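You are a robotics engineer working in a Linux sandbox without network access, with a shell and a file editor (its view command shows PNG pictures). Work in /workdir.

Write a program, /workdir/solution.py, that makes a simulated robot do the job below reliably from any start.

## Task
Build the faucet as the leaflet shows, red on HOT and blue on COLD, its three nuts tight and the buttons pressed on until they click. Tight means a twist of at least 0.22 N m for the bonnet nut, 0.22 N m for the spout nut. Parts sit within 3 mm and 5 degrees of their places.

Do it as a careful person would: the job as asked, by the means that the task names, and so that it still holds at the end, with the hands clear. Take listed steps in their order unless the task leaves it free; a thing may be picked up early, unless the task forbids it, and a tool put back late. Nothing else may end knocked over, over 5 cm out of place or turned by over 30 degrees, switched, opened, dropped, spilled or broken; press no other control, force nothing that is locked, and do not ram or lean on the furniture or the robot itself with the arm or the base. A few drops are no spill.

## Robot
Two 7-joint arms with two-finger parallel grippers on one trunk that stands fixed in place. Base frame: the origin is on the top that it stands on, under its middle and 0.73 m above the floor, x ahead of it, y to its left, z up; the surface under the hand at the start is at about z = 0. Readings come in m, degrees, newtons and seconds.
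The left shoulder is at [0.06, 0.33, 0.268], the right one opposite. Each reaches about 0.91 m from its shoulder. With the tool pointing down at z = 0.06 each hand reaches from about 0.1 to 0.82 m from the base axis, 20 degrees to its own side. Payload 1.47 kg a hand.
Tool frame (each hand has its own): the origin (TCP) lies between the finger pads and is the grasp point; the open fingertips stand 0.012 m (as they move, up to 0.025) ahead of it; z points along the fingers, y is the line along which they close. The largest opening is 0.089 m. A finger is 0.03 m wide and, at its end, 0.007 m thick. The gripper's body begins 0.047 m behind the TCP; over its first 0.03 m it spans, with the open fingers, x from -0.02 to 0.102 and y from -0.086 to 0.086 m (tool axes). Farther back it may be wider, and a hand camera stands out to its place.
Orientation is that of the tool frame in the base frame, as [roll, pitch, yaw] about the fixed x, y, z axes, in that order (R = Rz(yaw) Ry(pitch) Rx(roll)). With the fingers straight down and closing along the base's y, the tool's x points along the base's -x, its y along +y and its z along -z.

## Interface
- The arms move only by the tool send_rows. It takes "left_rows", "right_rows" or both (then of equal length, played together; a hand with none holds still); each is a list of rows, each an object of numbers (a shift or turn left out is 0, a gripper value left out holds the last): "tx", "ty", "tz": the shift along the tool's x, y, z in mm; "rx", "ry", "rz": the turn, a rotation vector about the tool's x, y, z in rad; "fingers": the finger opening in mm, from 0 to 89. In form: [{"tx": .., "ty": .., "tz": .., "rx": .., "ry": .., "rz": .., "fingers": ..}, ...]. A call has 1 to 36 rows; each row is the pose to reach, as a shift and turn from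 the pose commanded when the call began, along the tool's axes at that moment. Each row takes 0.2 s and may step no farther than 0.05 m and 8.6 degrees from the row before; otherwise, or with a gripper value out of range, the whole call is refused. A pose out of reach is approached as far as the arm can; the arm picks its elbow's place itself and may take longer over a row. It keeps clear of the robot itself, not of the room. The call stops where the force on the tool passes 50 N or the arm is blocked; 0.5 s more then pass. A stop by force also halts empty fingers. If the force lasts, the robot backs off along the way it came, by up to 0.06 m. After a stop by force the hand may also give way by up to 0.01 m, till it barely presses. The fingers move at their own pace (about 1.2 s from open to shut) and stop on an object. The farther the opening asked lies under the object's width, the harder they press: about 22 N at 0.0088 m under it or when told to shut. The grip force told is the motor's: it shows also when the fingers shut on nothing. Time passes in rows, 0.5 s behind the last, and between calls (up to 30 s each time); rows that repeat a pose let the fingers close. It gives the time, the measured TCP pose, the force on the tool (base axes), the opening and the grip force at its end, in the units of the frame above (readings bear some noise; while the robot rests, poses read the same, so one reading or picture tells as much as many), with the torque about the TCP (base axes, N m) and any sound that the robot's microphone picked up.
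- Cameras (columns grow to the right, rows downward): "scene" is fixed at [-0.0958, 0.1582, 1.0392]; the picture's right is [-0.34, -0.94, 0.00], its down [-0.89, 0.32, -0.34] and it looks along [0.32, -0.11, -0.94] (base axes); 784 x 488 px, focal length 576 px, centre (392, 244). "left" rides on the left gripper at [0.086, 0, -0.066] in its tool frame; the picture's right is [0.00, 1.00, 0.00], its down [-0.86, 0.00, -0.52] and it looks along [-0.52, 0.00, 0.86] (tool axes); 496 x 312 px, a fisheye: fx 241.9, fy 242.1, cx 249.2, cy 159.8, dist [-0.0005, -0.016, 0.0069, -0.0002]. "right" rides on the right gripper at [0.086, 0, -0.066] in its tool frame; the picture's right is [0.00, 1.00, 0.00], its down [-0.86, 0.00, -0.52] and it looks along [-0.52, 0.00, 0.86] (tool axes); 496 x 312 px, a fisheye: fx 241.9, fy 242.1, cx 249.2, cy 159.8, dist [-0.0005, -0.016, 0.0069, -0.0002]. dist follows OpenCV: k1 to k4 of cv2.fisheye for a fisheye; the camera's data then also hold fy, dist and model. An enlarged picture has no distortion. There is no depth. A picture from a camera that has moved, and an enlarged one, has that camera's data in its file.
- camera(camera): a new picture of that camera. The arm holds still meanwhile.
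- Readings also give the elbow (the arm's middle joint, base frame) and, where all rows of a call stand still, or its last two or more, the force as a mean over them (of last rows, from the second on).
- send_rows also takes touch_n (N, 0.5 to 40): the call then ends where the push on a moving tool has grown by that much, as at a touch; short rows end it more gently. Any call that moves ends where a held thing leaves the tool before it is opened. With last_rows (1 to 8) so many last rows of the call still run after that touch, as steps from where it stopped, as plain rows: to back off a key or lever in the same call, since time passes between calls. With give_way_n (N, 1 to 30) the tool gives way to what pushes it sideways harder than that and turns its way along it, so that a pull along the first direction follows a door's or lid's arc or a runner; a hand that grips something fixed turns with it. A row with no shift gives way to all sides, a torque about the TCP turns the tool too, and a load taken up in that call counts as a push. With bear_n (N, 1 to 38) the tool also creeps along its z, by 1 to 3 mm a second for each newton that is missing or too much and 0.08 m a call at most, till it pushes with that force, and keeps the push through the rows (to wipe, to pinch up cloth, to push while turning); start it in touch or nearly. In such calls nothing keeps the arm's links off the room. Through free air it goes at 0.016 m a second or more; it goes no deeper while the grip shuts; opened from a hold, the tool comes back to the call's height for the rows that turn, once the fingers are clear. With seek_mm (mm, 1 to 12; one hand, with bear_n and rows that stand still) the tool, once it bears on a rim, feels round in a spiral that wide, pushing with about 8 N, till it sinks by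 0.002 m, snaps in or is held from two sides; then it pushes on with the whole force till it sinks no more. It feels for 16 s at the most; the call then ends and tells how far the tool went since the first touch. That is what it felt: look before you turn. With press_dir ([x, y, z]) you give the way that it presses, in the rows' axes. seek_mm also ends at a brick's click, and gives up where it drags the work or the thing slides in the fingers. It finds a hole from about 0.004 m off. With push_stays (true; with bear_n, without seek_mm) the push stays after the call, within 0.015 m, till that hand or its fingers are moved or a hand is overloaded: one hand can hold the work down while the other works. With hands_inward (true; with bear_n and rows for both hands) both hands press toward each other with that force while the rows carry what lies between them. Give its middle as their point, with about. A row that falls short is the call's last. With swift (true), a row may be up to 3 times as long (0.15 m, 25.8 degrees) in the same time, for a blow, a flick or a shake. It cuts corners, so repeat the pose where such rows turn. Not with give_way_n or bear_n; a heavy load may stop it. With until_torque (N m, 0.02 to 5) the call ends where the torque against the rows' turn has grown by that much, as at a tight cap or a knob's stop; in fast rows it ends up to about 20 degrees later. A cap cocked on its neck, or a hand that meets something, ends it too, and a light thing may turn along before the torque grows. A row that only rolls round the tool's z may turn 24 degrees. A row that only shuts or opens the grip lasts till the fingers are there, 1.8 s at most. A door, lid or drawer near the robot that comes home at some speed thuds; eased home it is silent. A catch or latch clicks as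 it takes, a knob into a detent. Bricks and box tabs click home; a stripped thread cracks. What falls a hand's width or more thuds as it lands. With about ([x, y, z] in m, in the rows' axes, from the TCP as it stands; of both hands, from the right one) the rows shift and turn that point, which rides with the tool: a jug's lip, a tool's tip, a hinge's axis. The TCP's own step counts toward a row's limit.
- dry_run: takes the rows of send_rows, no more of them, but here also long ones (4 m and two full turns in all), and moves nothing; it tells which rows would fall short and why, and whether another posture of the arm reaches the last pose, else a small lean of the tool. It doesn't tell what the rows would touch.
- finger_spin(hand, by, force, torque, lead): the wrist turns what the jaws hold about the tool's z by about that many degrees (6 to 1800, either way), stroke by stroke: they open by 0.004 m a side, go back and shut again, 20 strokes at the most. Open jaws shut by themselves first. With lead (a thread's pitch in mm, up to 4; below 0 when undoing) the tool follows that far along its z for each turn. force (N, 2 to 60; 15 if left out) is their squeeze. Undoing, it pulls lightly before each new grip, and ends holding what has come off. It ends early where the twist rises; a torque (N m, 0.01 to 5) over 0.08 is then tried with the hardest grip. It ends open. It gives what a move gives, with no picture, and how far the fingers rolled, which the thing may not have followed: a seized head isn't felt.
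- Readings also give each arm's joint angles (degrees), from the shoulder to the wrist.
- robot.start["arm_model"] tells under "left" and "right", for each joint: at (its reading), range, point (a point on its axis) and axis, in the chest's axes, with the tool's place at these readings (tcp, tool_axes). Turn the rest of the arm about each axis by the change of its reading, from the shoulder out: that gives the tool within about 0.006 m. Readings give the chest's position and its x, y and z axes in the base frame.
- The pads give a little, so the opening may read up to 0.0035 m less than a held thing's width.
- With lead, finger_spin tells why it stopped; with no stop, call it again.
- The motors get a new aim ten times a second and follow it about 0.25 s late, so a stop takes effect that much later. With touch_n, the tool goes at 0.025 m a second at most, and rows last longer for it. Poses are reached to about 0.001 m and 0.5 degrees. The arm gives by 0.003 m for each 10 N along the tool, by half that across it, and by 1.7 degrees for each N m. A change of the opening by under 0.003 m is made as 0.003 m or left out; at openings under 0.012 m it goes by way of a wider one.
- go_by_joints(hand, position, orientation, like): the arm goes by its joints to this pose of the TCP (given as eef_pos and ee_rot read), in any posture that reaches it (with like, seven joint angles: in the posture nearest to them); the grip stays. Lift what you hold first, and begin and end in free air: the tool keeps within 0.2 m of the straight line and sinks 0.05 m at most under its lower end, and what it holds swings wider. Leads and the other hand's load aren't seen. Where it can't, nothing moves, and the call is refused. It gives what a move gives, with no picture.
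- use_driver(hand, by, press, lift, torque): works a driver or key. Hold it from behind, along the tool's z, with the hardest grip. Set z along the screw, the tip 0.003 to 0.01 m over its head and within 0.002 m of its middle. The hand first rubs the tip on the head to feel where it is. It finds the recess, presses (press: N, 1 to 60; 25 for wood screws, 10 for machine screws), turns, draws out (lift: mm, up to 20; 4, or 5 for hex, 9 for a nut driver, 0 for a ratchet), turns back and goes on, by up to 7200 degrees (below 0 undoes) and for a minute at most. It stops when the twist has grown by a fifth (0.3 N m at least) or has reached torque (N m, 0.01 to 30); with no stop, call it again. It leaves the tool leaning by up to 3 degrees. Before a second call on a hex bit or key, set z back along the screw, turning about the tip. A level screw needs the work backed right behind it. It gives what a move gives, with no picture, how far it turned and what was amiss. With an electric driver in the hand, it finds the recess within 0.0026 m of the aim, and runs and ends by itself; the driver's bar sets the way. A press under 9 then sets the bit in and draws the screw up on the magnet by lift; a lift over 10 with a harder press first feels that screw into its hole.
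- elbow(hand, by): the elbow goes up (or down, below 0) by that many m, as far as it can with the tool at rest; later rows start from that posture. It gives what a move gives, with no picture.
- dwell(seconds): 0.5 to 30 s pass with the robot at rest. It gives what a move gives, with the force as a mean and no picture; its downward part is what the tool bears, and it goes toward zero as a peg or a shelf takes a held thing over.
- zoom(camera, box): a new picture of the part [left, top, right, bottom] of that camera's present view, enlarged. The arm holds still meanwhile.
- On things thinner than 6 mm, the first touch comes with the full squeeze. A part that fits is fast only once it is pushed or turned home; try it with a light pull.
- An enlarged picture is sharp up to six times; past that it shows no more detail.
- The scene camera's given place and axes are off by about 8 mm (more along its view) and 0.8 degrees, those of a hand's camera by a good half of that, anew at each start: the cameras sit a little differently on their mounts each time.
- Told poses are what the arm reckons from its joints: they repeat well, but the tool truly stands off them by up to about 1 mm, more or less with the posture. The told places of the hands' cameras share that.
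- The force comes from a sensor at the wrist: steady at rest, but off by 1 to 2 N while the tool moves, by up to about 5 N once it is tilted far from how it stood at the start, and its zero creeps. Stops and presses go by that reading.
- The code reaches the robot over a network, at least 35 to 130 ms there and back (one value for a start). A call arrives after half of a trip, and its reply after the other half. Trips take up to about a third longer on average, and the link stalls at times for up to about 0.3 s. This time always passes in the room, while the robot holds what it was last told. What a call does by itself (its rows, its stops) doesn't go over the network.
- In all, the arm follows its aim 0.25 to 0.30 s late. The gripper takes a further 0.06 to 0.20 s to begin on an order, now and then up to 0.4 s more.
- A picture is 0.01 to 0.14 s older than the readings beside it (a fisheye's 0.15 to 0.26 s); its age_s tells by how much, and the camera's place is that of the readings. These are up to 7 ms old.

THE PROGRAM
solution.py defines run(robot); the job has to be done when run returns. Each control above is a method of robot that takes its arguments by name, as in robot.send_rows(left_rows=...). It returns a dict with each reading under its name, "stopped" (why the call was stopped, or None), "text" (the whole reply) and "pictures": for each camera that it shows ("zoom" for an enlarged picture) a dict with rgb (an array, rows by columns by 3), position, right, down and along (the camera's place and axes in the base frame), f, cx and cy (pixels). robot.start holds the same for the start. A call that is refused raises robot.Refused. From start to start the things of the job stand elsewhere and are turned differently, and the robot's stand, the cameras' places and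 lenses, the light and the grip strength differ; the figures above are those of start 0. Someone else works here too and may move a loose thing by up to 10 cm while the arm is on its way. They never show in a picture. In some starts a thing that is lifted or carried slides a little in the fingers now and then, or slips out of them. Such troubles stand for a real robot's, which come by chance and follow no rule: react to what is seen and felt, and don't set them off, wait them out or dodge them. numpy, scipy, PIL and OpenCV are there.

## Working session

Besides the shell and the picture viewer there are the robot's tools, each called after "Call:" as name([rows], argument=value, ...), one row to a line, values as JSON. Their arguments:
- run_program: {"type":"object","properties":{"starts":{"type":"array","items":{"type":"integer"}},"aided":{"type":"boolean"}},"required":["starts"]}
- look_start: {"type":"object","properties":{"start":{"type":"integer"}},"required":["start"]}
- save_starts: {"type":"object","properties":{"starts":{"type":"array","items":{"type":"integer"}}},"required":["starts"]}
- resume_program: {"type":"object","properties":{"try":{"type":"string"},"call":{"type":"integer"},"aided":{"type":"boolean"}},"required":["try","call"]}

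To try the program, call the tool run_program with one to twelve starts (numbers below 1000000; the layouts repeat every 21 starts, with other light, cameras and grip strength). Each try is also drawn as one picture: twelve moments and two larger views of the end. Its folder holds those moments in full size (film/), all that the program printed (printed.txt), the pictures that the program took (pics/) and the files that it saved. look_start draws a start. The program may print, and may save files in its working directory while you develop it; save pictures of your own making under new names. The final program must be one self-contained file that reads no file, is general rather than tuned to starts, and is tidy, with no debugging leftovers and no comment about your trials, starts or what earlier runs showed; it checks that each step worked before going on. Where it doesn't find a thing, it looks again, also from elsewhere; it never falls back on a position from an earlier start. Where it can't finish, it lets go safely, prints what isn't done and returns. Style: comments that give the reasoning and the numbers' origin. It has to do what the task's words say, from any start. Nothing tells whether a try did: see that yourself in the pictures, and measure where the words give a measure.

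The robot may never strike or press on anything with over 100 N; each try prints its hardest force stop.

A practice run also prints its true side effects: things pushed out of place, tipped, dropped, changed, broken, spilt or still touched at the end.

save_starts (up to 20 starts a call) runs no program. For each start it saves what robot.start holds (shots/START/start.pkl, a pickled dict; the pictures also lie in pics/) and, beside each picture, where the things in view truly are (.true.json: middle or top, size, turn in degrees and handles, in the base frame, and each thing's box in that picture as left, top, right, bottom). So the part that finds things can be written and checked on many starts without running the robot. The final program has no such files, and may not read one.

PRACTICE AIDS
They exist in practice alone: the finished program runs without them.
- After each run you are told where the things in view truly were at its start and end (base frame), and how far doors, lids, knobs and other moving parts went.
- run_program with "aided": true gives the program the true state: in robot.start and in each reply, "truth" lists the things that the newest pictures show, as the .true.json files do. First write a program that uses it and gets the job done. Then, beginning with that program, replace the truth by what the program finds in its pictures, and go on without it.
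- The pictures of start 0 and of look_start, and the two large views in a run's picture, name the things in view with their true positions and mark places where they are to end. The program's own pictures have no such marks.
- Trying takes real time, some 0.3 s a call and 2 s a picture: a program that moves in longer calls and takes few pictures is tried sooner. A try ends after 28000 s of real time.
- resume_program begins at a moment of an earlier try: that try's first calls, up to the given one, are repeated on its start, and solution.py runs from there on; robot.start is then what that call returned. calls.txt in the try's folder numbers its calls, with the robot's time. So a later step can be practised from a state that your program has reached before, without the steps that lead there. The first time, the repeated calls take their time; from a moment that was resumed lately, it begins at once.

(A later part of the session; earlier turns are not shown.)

```bash
cd /workdir; wc -l src/*.py; cat tools/build.sh; cat src/00_head.py src/10_vision.py
```

```text
    64 src/00_head.py
   364 src/10_vision.py
   154 src/20_kit.py
   100 src/30_room.py
    96 src/35_holds.py
   235 src/40_arm.py
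   236 src/45_bench.py
    54 src/50_move.py
   185 src/55_look.py
   264 src/60_handle.py
   172 src/70_job.py
    12 src/90_run.py
    71 src/dev.py
    40 src/dev_drop.py
    21 src/dev_run.py
    23 src/dev_survey.py
    40 src/dev_x.py
  2131 total
#!/bin/bash
# build.sh [dev run file]  (no argument: final program)
cd /workdir
if [ -n "$1" ]; then cat src/[0-9]*.py src/dev.py src/$1.py > solution.py; else cat src/[0-9]*.py | python3 tools/strip_log.py > solution.py; fi
python3 -c "import ast;ast.parse(open('solution.py').read())"
"""Builds the two-handle faucet in the order of its leaflet.

Lengths are in mm and angles in degrees, unless a name or comment says otherwise.
"""
from collections import namedtuple
from functools import lru_cache
from itertools import compress, product

import cv2
import numpy as np
from scipy import ndimage
from scipy.linalg import block_diag
from scipy.optimize import least_squares
from scipy.spatial.transform import Rotation

UP = np.array([0.0, 0.0, 1.0])


class Trouble(Exception):
    """A step did not work out; the text says what was seen or felt."""


def unit(v):
    return v / np.linalg.norm(v, axis=-1, keepdims=True)


def wrap(angle, period=360.0):
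    return (angle + period / 2) % period - period / 2


def heading(angle):
    a = np.radians(angle)
    return np.stack([np.cos(a), np.sin(a), 0 * a], -1)


def bearing(v):
    return np.degrees(np.arctan2(v[..., 1], v[..., 0]))


def flat(v):
    """Horizontal length of a vector."""
    return np.hypot(v[..., 0], v[..., 1])


def at_height(point, z):
    return np.array([point[0], point[1], z], float)


def turn(rotvec):
    return cv2.Rodrigues(np.array(rotvec, float))[0]


def yawed(angle):
    return turn(np.radians(angle) * UP)


def angle_between(a, b):
    return np.degrees(np.arccos(np.clip(a @ b, -1, 1)))


def frame_around(axis):
    """Columns: two directions across the axis, then the axis."""
    first = unit(np.cross([0.0, 1.0, 0.0] if abs(axis[1]) < 0.9 else [1.0, 0.0, 0.0], axis))
    return np.column_stack([first, np.cross(axis, first), axis])


# ---------------------------------------------------------------- pictures and outline fits

WOOD = np.array([160.0, 125.0, 83.0])  # the table's usual colour, by which each camera is balanced


class View:
    """An enlarged (distortion-free) picture, corrected for its camera's mount and colour cast."""

    def __init__(self, picture, mount, gains):
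        u, _, vt = np.linalg.svd([picture["right"], picture["down"], picture["along"]])
        self.told = u @ vt, 1000 * np.array(picture["position"])
        self.rgb = picture["rgb"]
        self.f = picture["f"]
        self.centre = np.array([picture["cx"], picture["cy"]]) - 0.5  # as an array index
        self.fields = {}
        self.correct(mount, gains)

    def correct(self, mount, gains):
        self.axes, self.eye = mounted(self.told, mount)
        self.gains = gains

    def project(self, points):
        q = (points - self.eye) @ self.axes.T
        return q[..., :2] / np.maximum(q[..., 2:], 1.0) * self.f + self.centre

    def ray(self, pixel):
        return unit(np.append((pixel - self.centre) / self.f, 1.0) @ self.axes)

    def px_per_mm(self, point):
        return self.f / max((point - self.eye) @ self.axes[2], 1.0)

    def inside(self, pixels, border=2):
        size = np.array(self.rgb.shape[1::-1])
        return np.all((pixels >= border) & (pixels < size - 1 - border), axis=-1)

    def trace(self, points, tangents):
        """Pixels of outline points, and the outline's normal at each."""
        pixels = self.project(points)
        along = unit(self.project(points + 0.1 * tangents) - pixels + 1e-12)
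        return pixels, np.stack([along[..., 1], -along[..., 0]], -1)

    def colours(self, points):
        pixels = self.project(points)
        return sample(self.rgb, pixels)[self.inside(pixels)] if len(points) else np.zeros((0, 3))

    def share(self, colour, points):
        """The share of the points that show this colour. The limits lie about halfway from the
        wood's colour to each paint's."""
        raw = self.colours(points)
        r, g, b = (raw * self.gains).T
        glare = raw[:, 0] > 240  # red saturates first, so that brass turns pale yellow
        grey = (g > 0.72 * r) & (g < 1.15 * r) & (b > 0.6 * r) & (b < 1.15 * g)
        match = {"red": (g < 0.6 * r) & (b > 0.45 * g) & (b < 1.3 * g), "blue": (b > r) & (g > 0.75 * r) & (b > g),
                 "black": grey & (r < 85), "white": grey & (r > 100) & (b > 0.66 * r), "chrome": grey,
                 "brass": (b < np.where(glare, 0.85, 0.57) * g) & (g > 0.66 * r) & (g < 1.15 * r)}[colour]
        return match.sum() / max(len(points), 1)

    def fine_edges(self):
        if "fine" not in self.fields:
            gx, gy = gradients(self.rgb, 1.1)
            self.fields["fine"] = gx, gy, edge_field(gx, gy, 0.015)
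        return self.fields["fine"]

    def coarse_edges(self, point, cell):
        """The edge field in cells of about that many mm at the point, and its scale."""
        scale = min(1.0, 2.0 ** (round(-2 * np.log2(cell * self.px_per_mm(point))) / 2))
        if scale not in self.fields:
            small = cv2.resize(self.rgb, None, fx=scale, fy=scale, interpolation=cv2.INTER_AREA)
            self.fields[scale] = edge_field(*gradients(small, 0.8), 0.04)
        return self.fields[scale], scale

    def busy(self, point, radius, cell):
        """Whether there are clear edges near the point, which bare wood does not have."""
        field, scale = self.coarse_edges(point, cell)
        half = int(radius * self.px_per_mm(point) * scale)
        left, top = np.maximum(self.project(point) * scale - half, 0).astype(int)
        return np.sum(flat(field[top:top + 2 * half, left:left + 2 * half]) > 0.6) > 25

    def news(self, before):
        """The pixels that show something that an earlier view from about the same place did not."""
        size = self.rgb.shape[1::-1]
        corners = np.float32([[0, 0], [1, 0], [1, 1], [0, 1]]) * size
        rays = np.array([self.ray(corner) for corner in corners])
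        on_table = self.eye - rays * self.eye[2] / rays[:, 2:]
        warp = cv2.getPerspectiveTransform(np.float32(before.project(on_table)), np.float32(corners))
        old = cv2.warpPerspective(before.rgb, warp, size, borderMode=cv2.BORDER_REPLICATE)
        new, old = (cv2.GaussianBlur(np.log(np.float32(rgb) + 20), (0, 0), 1.0) for rgb in (self.rgb, old))
        # The arms' shadows differ, but they are wide and soft, and dim all colours alike.
        shade = cv2.medianBlur(np.uint8(np.clip(128 + 100 * (new - old).mean(2), 0, 255)), 81)
        new -= (shade[..., None] - 128.0) / 100
        near = np.ones((7, 7))  # the two views may be 3 px apart
        differs = np.maximum(new - cv2.dilate(old, near), cv2.erode(old, near) - new).max(2) > 0.15
        # Where a thing was taken away, the picture differs too, but has no clear edges.
        edges = flat(edge_field(*gradients(self.rgb, 1.0), 0.08)) > 0.3
        return np.uint8(differs) & cv2.dilate(np.uint8(edges), near)


def mounted(told, mount):
    """Camera axes and place; mount is a shift and a rotation vector in the camera's axes."""
    axes, eye = told
    return turn(mount[3:]).T @ axes, eye + mount[:3] @ axes


def sample(image, pixels):
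    grid = np.float32(pixels).reshape(-1, pixels.shape[-2], 2)
    values = cv2.remap(image, grid, None, cv2.INTER_LINEAR, borderMode=cv2.BORDER_REPLICATE)
    return values.reshape(pixels.shape[:-1] + image.shape[2:])


def gradients(rgb, blur):
    """Gradients of log colour, so that an edge counts alike in shade and in glare."""
    image = cv2.GaussianBlur(np.log(np.float32(rgb) + 20), (0, 0), blur)
    return cv2.Sobel(image, -1, 1, 0) / 8, cv2.Sobel(image, -1, 0, 1) / 8


def edge_field(gx, gy, floor):
    """Cosine and sine of twice the edge direction, fading out below the floor's contrast.

    Summed along an outline this gives near 1 for true edges and near 0 for clutter, whichever
    side is brighter. That matters for chrome, whose look changes with every viewpoint."""
    xx, yy, xy = (gx * gx).sum(-1), (gy * gy).sum(-1), (gx * gy).sum(-1)
    return np.stack([xx - yy, 2 * xy], -1) / (xx + yy + floor ** 2)[..., None]


def doubled(normals):
    x, y = normals[..., 0], normals[..., 1]
    return np.stack([x * x - y * y, 2 * x * y], -1)


class Shape:
    """A turned piece: its half section as (radius, height over the foot), and the corners of
    that section that show as sharp rims."""

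    GRID = 10  # cells per mm of the section's raster
    SIGHT = np.r_[np.arange(0.5, 4, 0.3), np.arange(4, 70, 1.0)]  # steps along a line of sight

    def __init__(self, section, rims=()):
        section = np.array(section, float)
        self.radius, self.height = section.max(0)
        self.bottom = section[:, 1].min()
        cells = np.int32((section - [0, self.bottom]) * self.GRID)
        self.solid = np.zeros(cells.max(0)[::-1] + 1, np.uint8)
        cv2.fillPoly(self.solid, [cells], 1)
        self.rims, self.tangents = np.zeros((2, 0, 3))
        for radius, z in section[list(rims)]:
            angles = np.linspace(0, 360, int(np.clip(5 * radius, 32, 80)), endpoint=False)
            self.rims = np.vstack([self.rims, radius * heading(angles) + z * UP])
            self.tangents = np.vstack([self.tangents, heading(angles + 90)])
        stretches = list(zip(section, np.roll(section, -1, 0)))
        # The section runs over the top outward, so a falling upright stretch is an outer wall.
        self.walls = [(a[0], b[1], a[1]) for a, b in stretches if a[0] == b[0] and a[1] - b[1] > 3.5]
        around = heading(np.arange(0, 360, 20.0))
        self.skin = np.vstack([radius * around + z * UP for a, b in stretches
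                               if np.hypot(*(b - a)) > 2.5 for radius, z in [(a + b) / 2] if radius])

    def silhouettes(self, eye):
        """Points along the outer walls where the line of sight grazes them."""
        lines = [np.zeros((0, 3))]
        for radius, low, high in self.walls:
            if flat(eye) > 1.5 * radius:
                heights = np.linspace(low + 1, high - 1, int(np.clip((high - low) * 0.8, 3, 50)))
                for side in (-1, 1):
                    angle = bearing(eye) + side * np.degrees(np.arccos(radius / flat(eye)))
                    lines.append((radius + 0.01) * heading(angle) + heights[:, None] * UP)
        return np.vstack(lines)

    def shows(self, points, eye):
        """Which points the piece itself does not hide from the eye."""
        sight = points[:, None] + self.SIGHT[:, None] * unit(eye - points)[:, None]
        cells = [(sight[..., 2] - self.bottom) * self.GRID, flat(sight) * self.GRID + 1.5]
        return ~ndimage.map_coordinates(self.solid, cells, order=0).any(1)


class Model:
    """A rigid thing: turned pieces, each as (shape, foot, axis), and straight edges (from, to)."""

    def __init__(self, *pieces, edges=()):
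        self.pieces = [(shape, np.array(foot, float), frame_around(unit(np.array(axis, float))))
                       for shape, foot, axis in pieces]
        self.edges = []
        for a, b in np.array(edges, float).reshape(-1, 2, 3):
            points = np.linspace(a, b, int(np.linalg.norm(b - a) / 2.5))
            self.edges.append((points, 0 * points + unit(b - a)))

    @classmethod
    def turned(cls, section, rims):
        return cls((Shape(section, rims), (0, 0, 0), UP))

    def hub(self):
        """Its first piece, which is round about its axis."""
        return Model((self.pieces[0][0], (0, 0, 0), UP))

    def in_sight(self, foot, frame, eye):
        for shape, place, axes in self.pieces:
            place, axes = foot + frame @ place, frame @ axes
            yield shape, place, axes, (eye - place) @ axes

    def outline(self, foot, frame, eye):
        """Points and tangents of the edges that show from the eye."""
        lines = [(foot + points @ frame.T, tangents @ frame.T) for points, tangents in self.edges]
        for shape, place, axes, own_eye in self.in_sight(foot, frame, eye):
            walls = shape.silhouettes(own_eye)
            points, tangents = np.vstack([shape.rims, walls]), np.vstack([shape.tangents, 0 * walls + UP])
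            seen = shape.shows(points, own_eye)
            lines.append((place + points[seen] @ axes.T, tangents[seen] @ axes.T))
        return [np.vstack(column) for column in zip(*lines)]

    def surface(self, foot, frame, eye):
        """Points on the faces that show from the eye."""
        return np.vstack([place + shape.skin[shape.shows(shape.skin, own_eye)] @ axes.T
                          for shape, place, axes, own_eye in self.in_sight(foot, frame, eye)])


# foot is a model's origin, and the columns of frame are its axes. A score near 1 means that the
# picture has an edge all along the outline; chance gives less than 0.3.
Fit = namedtuple("Fit", "score foot frame")
LEVEL = np.eye(3)
ON_ITS_PLANE, ANYWHERE = np.diag([20.0, 20.0, 0.3]), np.diag([20.0, 20.0, 20.0])


def by_score(fit):
    return fit.score


def best_shift(view, points, tangents, reach, cell):
    """The shift in pixels, up to reach mm, that lays an outline best on the edges, and its score."""
    middle = points.mean(0)
    field, scale = view.coarse_edges(middle, cell)
    pixels, normals = view.trace(points, tangents)
    span = int(min(reach * view.px_per_mm(middle) * scale, 300)) + 1
    near = view.inside(pixels, -span / scale)
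    if not near.any():
        return np.zeros(2), 0.0
    cells = np.round((pixels[near] + 0.5) * scale - 0.5).astype(int)
    corner, size = cells.min(0), np.ptp(cells, axis=0) + 1
    kernel = np.zeros((size[1], size[0], 2), np.float32)
    np.add.at(kernel, tuple((cells - corner).T[::-1]), doubled(normals[near]))
    patch = cv2.warpAffine(field, np.column_stack([np.eye(2), span - corner]), (size + 2 * span).tolist())
    _, total, _, place = cv2.minMaxLoc(cv2.matchTemplate(patch, kernel, cv2.TM_CCORR))
    return (np.array(place) - span) / scale, total / len(points)


def shift_onto(view, points, tangents, reach, cell, slack=ON_ITS_PLANE, start=0.0):
    """best_shift as a move in space: of all moves that look the same, the one the slack favours."""
    middle = points.mean(0)
    shift, score = best_shift(view, points, tangents, reach, cell)
    ray, stiffness = view.ray(view.project(middle) + shift), np.linalg.inv(slack)
    along, offset = ray @ stiffness, (view.eye - middle + start) @ stiffness
    return view.eye - middle - ray * (offset @ along) / (along @ along), score


def nearest_edges(gx, gy, pixels, normals, window):
    """Offsets along the normals to the strongest nearby edges, and whether there are any."""
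    offsets = np.arange(-window, window + 0.1, 0.5)
    line = pixels[:, None] + offsets[:, None] * normals[:, None]
    nx, ny = normals[:, None, :1], normals[:, None, 1:]
    strength = np.linalg.norm(sample(gx, line) * nx + sample(gy, line) * ny, axis=-1)
    peak = np.zeros(strength.shape, bool)
    peak[:, 1:-1] = (strength[:, 1:-1] > strength[:, :-2]) & (strength[:, 1:-1] >= strength[:, 2:])
    merit = peak * np.minimum(strength, 0.05) * np.exp(-(offsets / window) ** 2)
    best = np.clip(merit.argmax(1), 1, len(offsets) - 2)
    before, top, after = (strength[np.arange(len(best)), best + k] for k in (-1, 0, 1))
    vertex = 0.25 * (before - after) / np.minimum(before - 2 * top + after, -1e-9)
    return offsets[best] + np.clip(vertex, -0.25, 0.25), merit.max(1) > 0.008


def fit_outline(views, model, foot, frame=LEVEL, reach=8.0, slack=ON_ITS_PLANE, turns=(), hidden=None):
    """Fits a model to one or two views, starting within reach of the given foot.

    The rows of slack are how far the foot may be off in three directions; turns are the axes about
    which the thing may be turned; hidden tells which points something else covers from an eye."""
    def visible(view):
        points, tangents = model.outline(foot, frame, view.eye)
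        keep = view.inside(view.project(points), -10) & ~(hidden(points, view.eye) if hidden else np.False_)
        return points[keep], tangents[keep], len(points)

    expected, freedom = foot, slack
    for view in views:
        start = foot
        for span in (reach, min(reach, 2.0)):
            points, tangents, _ = visible(view)
            if len(points) < 10:
                return Fit(0.0, foot, frame)
            foot = foot + shift_onto(view, points, tangents, span, 0.4, freedom, foot - start)[0]
        # One view leaves the distance open, and the next one settles it.
        freedom = frame_around(unit(points.mean(0) - view.eye)).T * [[0.5], [0.5], [20]]
    # Edge errors hang together along a rim, so each point counts as good to only 1.5 px.
    prior = 1.5 * block_diag(np.linalg.inv(slack).T, np.eye(len(turns)) / 20)
    for window in (0.7, 0.55, 0.4, 0.3, 0.25):
        middle, terms, scores = points.mean(0), [], []
        for view in views:
            points, tangents, whole = visible(view)
            if len(points) < 10:
                return Fit(0.0, foot, frame)
            pixels, normals = view.trace(points, tangents)
            width = np.clip(round(window * view.px_per_mm(middle)), 2, 20)
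            gx, gy, field = view.fine_edges()
            offsets, found = nearest_edges(gx, gy, pixels, normals, width)
            motions = list(np.eye(3)) + [np.radians(np.cross(axis, points - middle)) for axis in turns]
            slopes = [((view.project(points + 0.1 * m) - pixels) * normals).sum(1) * 10 for m in motions]
            terms.append([np.column_stack(slopes), offsets, found & view.inside(pixels), 0 * offsets + 0.35 * width])
            agreement = (sample(field, pixels) * doubled(normals)).sum(1) @ view.inside(pixels)
            # A few points at the picture's border can match by chance, so they count as half the outline.
            scores.append(agreement / max(len(points), whole / 2))
        jacobian, offsets, found, spread = map(np.concatenate, zip(*terms))
        pull = prior.T @ prior @ np.r_[expected - foot, np.zeros(len(turns))]
        step = np.zeros(len(prior))
        for _ in range(4):
            weight = found / (1 + ((offsets - jacobian @ step) / spread) ** 2)
            step = np.linalg.solve(jacobian.T * weight @ jacobian + prior.T @ prior,
                                   jacobian.T @ (weight * offsets) + pull)
        tip = turn(np.radians(step[3:] @ np.reshape(turns, (-1, 3))))
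        foot, frame = middle + tip @ (foot - middle) + step[:3], tip @ frame
    return Fit(float(np.mean(scores)), foot, frame)


def try_stances(view, model, stances, spot, reach, cell):
    """A model's best match around a spot in each stance: a frame, and the foot's place over the spot."""
    fits = []
    for frame, offset in stances:
        move, score = shift_onto(view, *model.outline(spot + offset, frame, view.eye), reach, cell)
        fits.append(Fit(score, spot + offset + move, frame))
    return fits


def scan(views, model, stances, spots, reach, cell=0.8):
    """The best match of any stance, for each spot and view."""
    matches = []
    frame, offset = stances[0]
    middles = spots + np.median(model.outline(offset, frame, 1000 * UP)[0][:, 2]) * UP
    for view in views:
        near = view.inside(view.project(middles), -reach * view.px_per_mm(middles[0]) / 2)
        matches += [(max(try_stances(view, model, stances, spot, reach, cell), key=by_score), view)
                    for spot, middle in zip(spots[near], middles[near]) if view.busy(middle, reach + 10, cell)]
    return matches


def distinct(matches, apart, count):
    """The best matches that lie apart from one another."""
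    kept = []
    for match in sorted(matches, key=lambda match: -match[0].score):
        if len(kept) < count and all(flat(match[0].foot - other[0].foot) > apart for other in kept):
            kept.append(match)
    return kept


def support(views, model, fit, reach):
    """A fit's score over all the views, each of which may show but a part of the thing."""
    shares, scores = [], []
    for view in views:
        points, tangents = model.outline(fit.foot, fit.frame, view.eye)
        seen = view.inside(view.project(points))
        if seen.sum() > 25:
            shares.append(seen.mean())
            scores.append(best_shift(view, points[seen], tangents[seen], reach, 0.8)[1])
    return np.dot(shares, scores) / max(sum(shares), 1.0)


def grid(xs, ys, spacing):
    """Spots on the table that cover those ranges."""
    x, y = np.meshgrid(*[np.arange(low, high + spacing / 2, spacing) for low, high in (xs, ys)])
    return np.column_stack([x.ravel(), y.ravel(), 0 * x.ravel()])
```

```bash
cd /workdir; cat src/20_kit.py src/30_room.py src/35_holds.py
```

```text
# ---------------------------------------------------------------- the kit

# All sections were measured by fitting circles to enlarged pictures from several sides. The posts'
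# heights count from their tops.
SIDE_POST = Shape([(10.25, -20), (10.25, -1.45), (11.55, 0), (13.75, 0), (15, -1.4), (15, -20)], (1, 2, 3, 4))
CENTRE_POST = Shape([(6.72, -20), (6.72, -1.65), (8.2, 0), (12.5, 0), (14.05, -1.8), (14.05, -20)], (1, 2, 3, 4))
POST_SPACING = 102.0
POST_TOP = {1: 109.2, 0: 125.0, -1: 109.2}  # left, centre and right
POST = {side: Model((SIDE_POST if side else CENTRE_POST, (0, 0, 0), UP)) for side in POST_TOP}
BODY = Model(*[(SIDE_POST if side else CENTRE_POST, (0, side * POST_SPACING, top - POST_TOP[0]), UP)
               for side, top in POST_TOP.items()])

PLATE_HOLE, PLATE_END_HOLE = (Shape([(r + 1.5, 0), (r, 1.5), (r, 13.2), (r + 0.8, 14), (26, 14), (26, 0)], range(4))
                              for r in (14.6, 15.5))
PLATE = Model((PLATE_HOLE, (0, 0, 0), UP), *[(PLATE_END_HOLE, (x, 0, 0), UP) for x in (-POST_SPACING, POST_SPACING)],
              edges=[((-115, y, 13), (115, y, 13)) for y in (-27, 27)]
              + [((x, -14, 13), (x, 14, 13)) for x in (-129, 129)])

SPOUT_HUB = Shape([(15.9, 0), (14.5, 1.4), (14.5, 30.2), (15.2, 31), (18.6, 31), (19.4, 29.8), (19.4, 0)], range(7))
SPOUT_RISE = 0.385  # of its tube, which points at a spot 16 mm up the hub's axis
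# The tube is 9 in radius, but mirrors the table from 6.5 outward, where its clearest edges are.
SPOUT = Model((SPOUT_HUB, (0, 0, 0), UP), *[(Shape([(0, end), (r, end), (r, end - 62), (0, end - 62)]), (0, 0, 16),
                                             (1, 0, SPOUT_RISE)) for r in (6.5, 9) for end in (88, 150)])

HANDLE_HUB = Shape([(6.2, 0), (4.6, 1.5), (4.6, 15.4), (4.9, 16), (9.3, 16), (10.5, 14.4), (10.5, 1), (9.8, 0)],
                   (0, 1, 3, 4, 5, 7))
HANDLE_ARM = Shape([(0, 28), (3.3, 28), (4.8, 26.5), (4.8, 22.5), (3.6, 20), (3.6, 12), (0, 12)], (1,))
HANDLE = Model((HANDLE_HUB, (0, 0, 0), UP), *[(HANDLE_ARM, (0, 0, 9), heading(a)) for a in (0.0, 90.0, 180.0, 270.0)])

DIVERTER = Model.turned([(0, 34), (5.2, 34), (6.2, 32.9), (6.2, 27.3), (6.2, 26.1), (6.2, 7.2), (6.2, 6), (6.2, 1.6),
                         (4.6, 0), (0, 0)], range(1, 9))
SEAL = Model.turned([(5.3, 0), (4.4, 1), (4.4, 13.4), (4.8, 14), (8.7, 14), (9.5, 12.8), (9.5, 1.6), (8.1, 0)],
                    (0, 3, 4, 5, 6, 7))
RING = Model.turned([(15.6, 0), (14.35, 1.2), (14.35, 7.2), (15.1, 8), (19.3, 8), (20, 7.2), (20, 0)], range(7))
CARTRIDGE = Model.turned([(0, 64), (3.3, 64), (4, 62.5), (4, 31), (6.6, 31), (7.5, 30), (7.5, 25.5), (12.3, 25.5),
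                          (13, 24.7), (13, 22), (9.7, 22), (9.7, 1.6), (8.1, 0), (0, 0)], (1, 4, 5, 7, 8, 9, 11, 12))
BONNET_NUT = Model.turned([(16.5, 0), (15.2, 1.3), (15.2, 13), (8.1, 13), (8.1, 17), (18.4, 17), (19, 16), (19, 0)],
                          (0, 1, 3, 4, 6, 7))
SHROUD = Model.turned([(21.8, 0), (20.3, 1.5), (20.3, 46), (5.2, 46), (5.2, 50), (14, 48.6), (22.3, 45.8), (24, 43),
                       (24, 0)], (0, 1, 4, 6, 8))
SPOUT_NUT = Model.turned([(15.7, 0), (14.3, 1.4), (14.3, 16), (0, 16), (0, 22), (10, 21.5), (16.9, 20.3), (18.3, 18.4),
                          (18.3, 0)], (0, 1, 6, 7, 8))
BUTTON = Model.turned([(5.8, 0), (4.6, 1.2), (4.6, 8), (0, 8), (0, 12), (7, 12), (8.5, 9.8), (8.5, 0)], (0, 1, 5, 6, 7))

# The leaflet stands behind the faucet and leans back by 28 degrees.
LEAFLET_WIDTH, LEAFLET_TOP = 430.0, 270.0
LEAFLET_RISE = np.array([np.tan(np.radians(28)), 0.0, 1.0])  # per mm of height


def leaflet_model(ends, sides, height):
    """The leaflet's foot line between two values of y, and its rising edges at those of sides."""
    return Model(edges=[[(0, y, 0) for y in ends]] + [[(0, y, 0), (0, y, 0) + height * LEAFLET_RISE] for y in sides])


# hull: upright cylinders (x, z, radius, height) that contain the part
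# period: the turn after which it looks the same, or 0 if it is round
# tips: how far over its foot the fingertips stay, clear of what it goes into
# share: how much of its length a hand covers that passes it on to the other hand
# widths: between the jaws, at its top and at its foot
# entry, stop, seat: the foot's height where it meets what it goes on, where the hand can lower it
#     no further, and where it ends up; all found by touch
Kind = namedtuple("Kind", "model colour hull period tips share widths entry stop seat")
KINDS = {
    "plate": Kind(PLATE, "chrome", [(x, 0, 28, 14) for x in np.linspace(-104, 104, 9)], 180,
                  5, 6, (54, 54), 125, 63, 63),
    "diverter": Kind(DIVERTER, "white", [(0, 0, 6.5, 34)], 0, 22, 14, (12.4, 12.4), 125, 103, 99),
    "seal": Kind(SEAL, "black", [(0, 0, 9.5, 14)], 0, 7, 6, (19, 19), 109.2, 102.2, 73),
    "ring": Kind(RING, "white", [(0, 0, 20, 8)], 0, 1.5, 6.5, (40, 40), 133, 77, 77),
    "cartridge": Kind(CARTRIDGE, None, [(0, 0, 9.7, 22), (0, 22, 13, 4), (0, 26, 4, 38)], 0,
                      38, 19, (8.5, 19.4), 109.2, 87, 87),
    "bonnet nut": Kind(BONNET_NUT, "brass", [(0, 0, 19.5, 17)], 0, 3, 13, (38.5, 38.5), 151, 108, 101.3),
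    "spout": Kind(SPOUT, "chrome", [(0, 0, 19.5, 31), (175, 45, 12, 40)]
                  + [(x, 2 + SPOUT_RISE * x, 12, 26) for x in range(30, 171, 14)], 360, 29, 0, (18, 18), 133, 85, 85),
    "shroud": Kind(SHROUD, "chrome", [(0, 0, 24, 50)], 0, 20, 26, (48, 48), 151, 77, 77),
    "spout nut": Kind(SPOUT_NUT, "chrome", [(0, 0, 19, 22)], 0, 8, 14, (37.5, 37.5), 133, 124, 117),
    "handle": Kind(HANDLE, "chrome", [(0, 0, 28, 16)], 90, 2.5, 13, (42, 42), 151, 127, 127),
    "button": Kind(BUTTON, None, [(0, 0, 8.5, 12)], 0, 3, 5, (17, 17), 151, 143.5, 143.5),
}
TOP, FOOT = 0, 1  # the ends of a part


class Part:
    def __init__(self, kind_name, post="centre"):
        self.kind_name, self.kind, self.post = kind_name, KINDS[kind_name], post
        self.name = kind_name if post == "centre" else post + " " + kind_name
        self.colour = self.kind.colour or {"hot": "red", "cold": "blue"}[post]
        self.radius = max(radius for _, _, radius, _ in self.kind.hull)
        self.height = max(z + height for x, z, _, height in self.kind.hull if abs(x) < 1)
        around = heading(np.arange(0, 360, 30.0))
        self.hull = np.vstack([[x, 0, z + rise] + radius * around  # points in its own axes
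                               for x, z, radius, height in self.kind.hull for rise in (0, height)])
        self.centre = (self.hull.min(0) + self.hull.max(0)) / 2
        self.extent = np.linalg.norm(self.hull - self.centre, axis=1).max()
        self.foot = None  # the middle of its underside; None while it is held or missing
        self.frame = LEVEL
        self.last_place = None
        self.failed_yaws = []  # of the grasps that did not get it
        self.done = False

    def lose(self, near):
        self.foot, self.last_place = None, near

    @property
    def axis(self):
        return self.frame[:, 2]

    @property
    def middle(self):
        return self.foot + self.frame @ self.centre

    @property
    def yaw(self):
        return bearing(self.frame[:, 0])

    @property
    def top(self):
        return max(top for _, _, top, *_ in self.prisms())

    def stance(self, frame):
        """The frame, and the foot's place when the part rests like that with its middle over a spot."""
        return frame, at_height(-frame @ self.centre, -(self.hull @ frame[2]).min())

    def stances(self):
        """The ways in which it may come to rest after a fall, so finely that its outline is within
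        2.5 mm of one. The spout tips onto its nozzle by up to 14 degrees, or lies on its side."""
        tips = {"plate": [(0, 0), (90, 0), (180, 0)], "spout": [(0, 0), (0, 7), (0, 14), (96, 0), (-96, 0)],
                "handle": [(0, 0), (20, 0), (14, 14), (160, 0), (113, 113), (180, 0)]}
        stances = []
        for tip in tips.get(self.kind_name, [(tilt, 0) for tilt in range(0, 181, 15)]):
            tipped = turn(np.radians([*tip, 0]))
            sweep = self.extent * (1 if self.kind.period else flat(tipped[:, 2]))
            period = 360 if flat(tipped[:, 2]) > 0.1 else self.kind.period
            stances += [self.stance(yawed(yaw) @ tipped)
                        for yaw in np.linspace(0, period, int(np.radians(period) * sweep / 5) + 1, endpoint=False)]
        return stances

    def prisms(self):
        prisms = []
        for x, z, radius, height in self.kind.hull:
            middle = self.foot + self.frame @ [x, 0, z + height / 2]
            top = middle[2] + height / 2 * abs(self.axis[2]) + radius * flat(self.axis)
            prisms.append(prism(middle, top, radius, bearing(self.axis), height * flat(self.axis)))
        return prisms


def parts_in_order():
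    """The leaflet's steps 2 to 8; the body of step 1 already stands on its stand."""
    def pair(kind_name):
        return [Part(kind_name, "hot"), Part(kind_name, "cold")]

    return [Part("plate"), Part("diverter"), *pair("seal"), *pair("cartridge"), Part("ring"), *pair("bonnet nut"),
            Part("spout"), *pair("shroud"), Part("spout nut"), *pair("handle"), *pair("button")]


# ---------------------------------------------------------------- the hand and the room around it

DOWNWARD = np.diag([1.0, -1.0, -1.0])


class Pose(namedtuple("Pose", "tcp yaw lean roll", defaults=(0.0, 0.0))):
    """A tool pose, counted from straight down: yaw is the bearing of the camera's side, lean
    raises that side and roll tips the line of the jaws."""

    @classmethod
    def of(cls, tcp, axes):
        _, _, z, w = Rotation.from_matrix(DOWNWARD @ axes).as_quat()
        yaw = wrap(-2 * np.degrees(np.arctan2(z, w)))
        roll, lean, _ = Rotation.from_matrix(DOWNWARD @ yawed(-yaw) @ axes).as_rotvec(degrees=True)
        return cls(tcp, yaw, lean, roll)

    @property
    def axes(self):
        return yawed(self.yaw) @ DOWNWARD @ turn(np.radians([self.roll, self.lean, 0]))

    def moved(self, shift):
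        return self._replace(tcp=self.tcp + shift)

    def at_height(self, z):
        return self._replace(tcp=at_height(self.tcp, z))

    def back(self, distance):
        return self.moved(-distance * self.axes[:, 2])

    def hand(self, gap):
        return self.tcp + hand_points(gap) @ self.axes.T


CAMERA_PLACE = np.array([86.0, 0.0, -66.0])
CAMERA_AXES = np.array([[0, 1, 0], [-0.8567, 0, -0.5158], [-0.5158, 0, 0.8567]])


def fingertip(gap):
    """How far the tips stand ahead of the TCP: they swing on 55 mm links, from 12 mm when open."""
    return np.sqrt(55.0 ** 2 - (gap / 2 - 8.9) ** 2) - 30.0


def box_points(xs, ys, zs, spacing):
    """Points on the twelve edges of a box."""
    ticks = [np.linspace(a, b, int(abs(b - a) / spacing) + 2) for a, b in (xs, ys, zs)]
    grid = np.stack(np.meshgrid(*ticks), -1).reshape(-1, 3)
    ends = sum(np.isclose(grid[:, k], t[0]) * 1 + np.isclose(grid[:, k], t[-1]) for k, t in enumerate(ticks))
    return grid[ends >= 2]


def hand_boxes(gap):
    """The gripper as boxes (ranges of x, y and z in tool axes), measured in side views of it."""
    tip, half = fingertip(gap), gap / 2
    finger = np.array([[(-width, width), (half + inner, min(half + outer, 87)), (tip - far, tip - near)]
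                       for width, inner, outer, near, far in ((15, 0, 7, 0, 10), (15, 0, 13, 11, 40), (14, 0, 20, 42, 47),
                                                              (14, 0, 28, 52, 58), (8, 33, 52, 59, 85))])
    palm, drive, camera = [(-27, 27), (-50, 50), (-100, -45)], [(-57, -35), (-20, 20), (-125, -80)], \
        [(72, 107), (-18, 18), (-105, -60)]
    return np.vstack([finger, finger * [[1], [-1], [1]], [palm, drive, camera]])


@lru_cache(maxsize=200)
def hand_points(gap):
    """The outline of the gripper and of the wrist behind it, in tool axes."""
    wrist = [radius * heading(np.arange(0, 360, 20.0)) - depth * UP
             for radius, depth in ((42, 150), (52, 170), (48, 220), (48, 290))]
    return np.vstack([box_points(*box, 9 if box[2].max() > -45 else 18) for box in hand_boxes(gap)] + wrist)


def hand_distances(points, gap):
    """How far points in tool axes lie from the gripper; below zero they are inside it."""
    boxes = hand_boxes(gap)
    beyond = abs(points[..., None, :] - boxes.mean(2)) - np.ptp(boxes, axis=2) / 2
    return (np.linalg.norm(np.maximum(beyond, 0), axis=-1) + np.minimum(beyond.max(-1), 0)).min(-1)


def prism(centre, top, radius=0.0, yaw=0.0, length=0.0, width=0.0):
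    """Something that stands on the table: a box in plan, rounded off by the radius."""
    return [centre[0], centre[1], top, radius, *heading(yaw)[:2], length / 2, width / 2]


def plan_distances(points, prisms):
    x, y, _, radius, cos, sin, along, across = np.transpose(prisms)
    dx, dy = points[..., :1] - x, points[..., 1:2] - y
    u, v = abs(dx * cos + dy * sin) - along, abs(dy * cos - dx * sin) - across
    return np.hypot(np.maximum(u, 0), np.maximum(v, 0)) + np.minimum(np.maximum(u, v), 0) - radius


def clearance(points, prisms):
    """The least distance of the points from the prisms; below zero they are inside one."""
    above = points[..., 2:] - np.transpose(prisms)[2]
    return np.maximum(plan_distances(points, prisms), above).min()


def rise_needed(points, prisms, margin):
    """How far the points must go up to pass over the prisms."""
    over = plan_distances(points, prisms) < margin
    return np.where(over, np.transpose(prisms)[2] + margin - points[..., 2:], -np.inf).max()


# ---------------------------------------------------------------- ways to hold a part

MOST_LEAN = 41  # of a hand on the table or at a post, before its knuckles come down on what lies there


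class Hold(namedtuple("Hold", "part foot frame width end spare")):
    """A part's pose in tool axes, the end that the jaws cover, and how far the fingers could draw
    back and still hold it."""

    @classmethod
    def at(cls, part, axes, point, pad, width, end, spare):
        """From the tool's axes and a point, both in the part's own axes, and that point's place on
        the pads: (aside, back from the tips)."""
        return cls(part, [pad[0], 0, fingertip(width) - pad[1]] - point @ axes, axes.T, width, end, spare)

    @property
    def pitch(self):
        """The angle between the fingers and the part's axis, at the end that they cover."""
        return angle_between(self.frame[:, 2], UP if self.end == FOOT else -UP)

    @property
    def ready(self):
        """Whether the hand can fit the part as it holds it."""
        return self.end == TOP and self.pitch < MOST_LEAN

    def tool(self, foot, frame):
        """The tool's pose with the part in that pose."""
        axes = frame @ self.frame.T
        return Pose.of(foot - axes @ self.foot, axes)

    def hull(self):
        return self.foot + self.part.hull @ self.frame.T

    def approach(self, pose):
        """Back from the tool's pose on the part, until the tips are 8 mm short of it."""
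        points = self.hull()
        return pose.back(fingertip(self.width) + 8 - points[abs(points[:, 0]) < 30, 2].min())


def grip_angles(part):
    """Bearings of the camera's side around the part's axis at which the jaws find it square."""
    return {"plate": (0, 180), "handle": range(0, 360, 45)}.get(part.kind_name, range(0, 360, 15))


def end_hold(part, end, angle, pitch, cover=None):
    """A hold on one end: along the axis at pitch 0, and from the side at 90. The camera then is at
    that end too, out of the other hand's way."""
    kind, sideways = part.kind, abs(pitch) > MOST_LEAN
    width = 56 if part.kind_name == "handle" and angle % 90 == 0 else kind.widths[end]  # on two knobs, not four
    cover = cover or (kind.share if sideways or end == FOOT else part.height - kind.tips)
    if sideways:  # the fingers' edge crosses the axis, and their tips go 10 mm past it
        cover -= 15 * abs(np.cos(np.radians(pitch)))
        pad, spare = (-15, 10), 7.5 if cover > 3.5 else -1
    else:  # a leaning hand takes the part near the low corner of its pads, which reaches deepest
        cover -= 5 * abs(np.sin(np.radians(pitch)))
        pad, spare = (np.clip(-pitch / 2, -8, 8), 0), cover - 3.5
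    axes = (DOWNWARD if end == FOOT else LEVEL) @ Pose(None, angle, pitch).axes
    return Hold.at(part, axes, (cover if end == FOOT else part.height - cover) * UP, pad, width, end, spare)


def tube_hold(part, distance, roll, pitch):
    """The spout swivels in the pads unless they are on its tube within 21 mm of its balance point,
    91 mm from the hub. For fitting, the hand comes from above with its camera over the hub."""
    along = unit(np.array([1.0, 0.0, SPOUT_RISE]))
    axes = turn(np.radians(roll) * along) @ Pose(None, 0, pitch + 21).axes if roll else Pose(None, 180, pitch).axes
    point = np.array([distance, 0, 16 + SPOUT_RISE * distance])
    return Hold.at(part, axes, point, (0, 14), 18, FOOT if roll else TOP, 10)


def table_holds(part):
    """The holds that a hand from above may get on a part as it lies."""
    leans, down = range(-40, 41, 8), -UP @ part.frame
    if part.kind_name == "spout":  # from the side, the hand leaves room for the other one
        holds = [tube_hold(part, 107 if roll else CAMERA_PLACE[0], roll, lean)
                 for roll in range(-120, 121, 15) for lean in leans if not 0 < abs(roll) < 60]
    else:
        holds = []
        for end, angle in product((TOP, FOOT), grip_angles(part)):
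            x, y, z = end_hold(part, end, angle, 0).frame @ down
            plumb = np.degrees(np.arctan2(x, z)) * (z < 0.99)  # the pitch at which the hand is most upright
            holds += [end_hold(part, end, angle, plumb + lean) for lean in leans if -MOST_LEAN < plumb + lean < 100]
    return [hold for hold in holds
            if abs(hold.frame[1] @ down) < 0.45 and angle_between(hold.frame[2], down) < MOST_LEAN]


def next_holds(hold):
    """The holds with which the other hand can take a part over: on its free end, and with the jaws
    crossed, so that each pair squares what the other cannot."""
    part = hold.part
    if part.kind_name == "spout":
        return [tube_hold(part, 72, 0, lean) for lean in (0, 8)]
    jaws = bearing(hold.frame[1] * [1, 1 if hold.end == FOOT else -1, 1])
    angles = grip_angles(part) if part.kind_name == "plate" else (round(jaws), round(jaws) + 180)
    return [end_hold(part, TOP if hold.end == FOOT else FOOT, angle, 0) for angle in angles]
```

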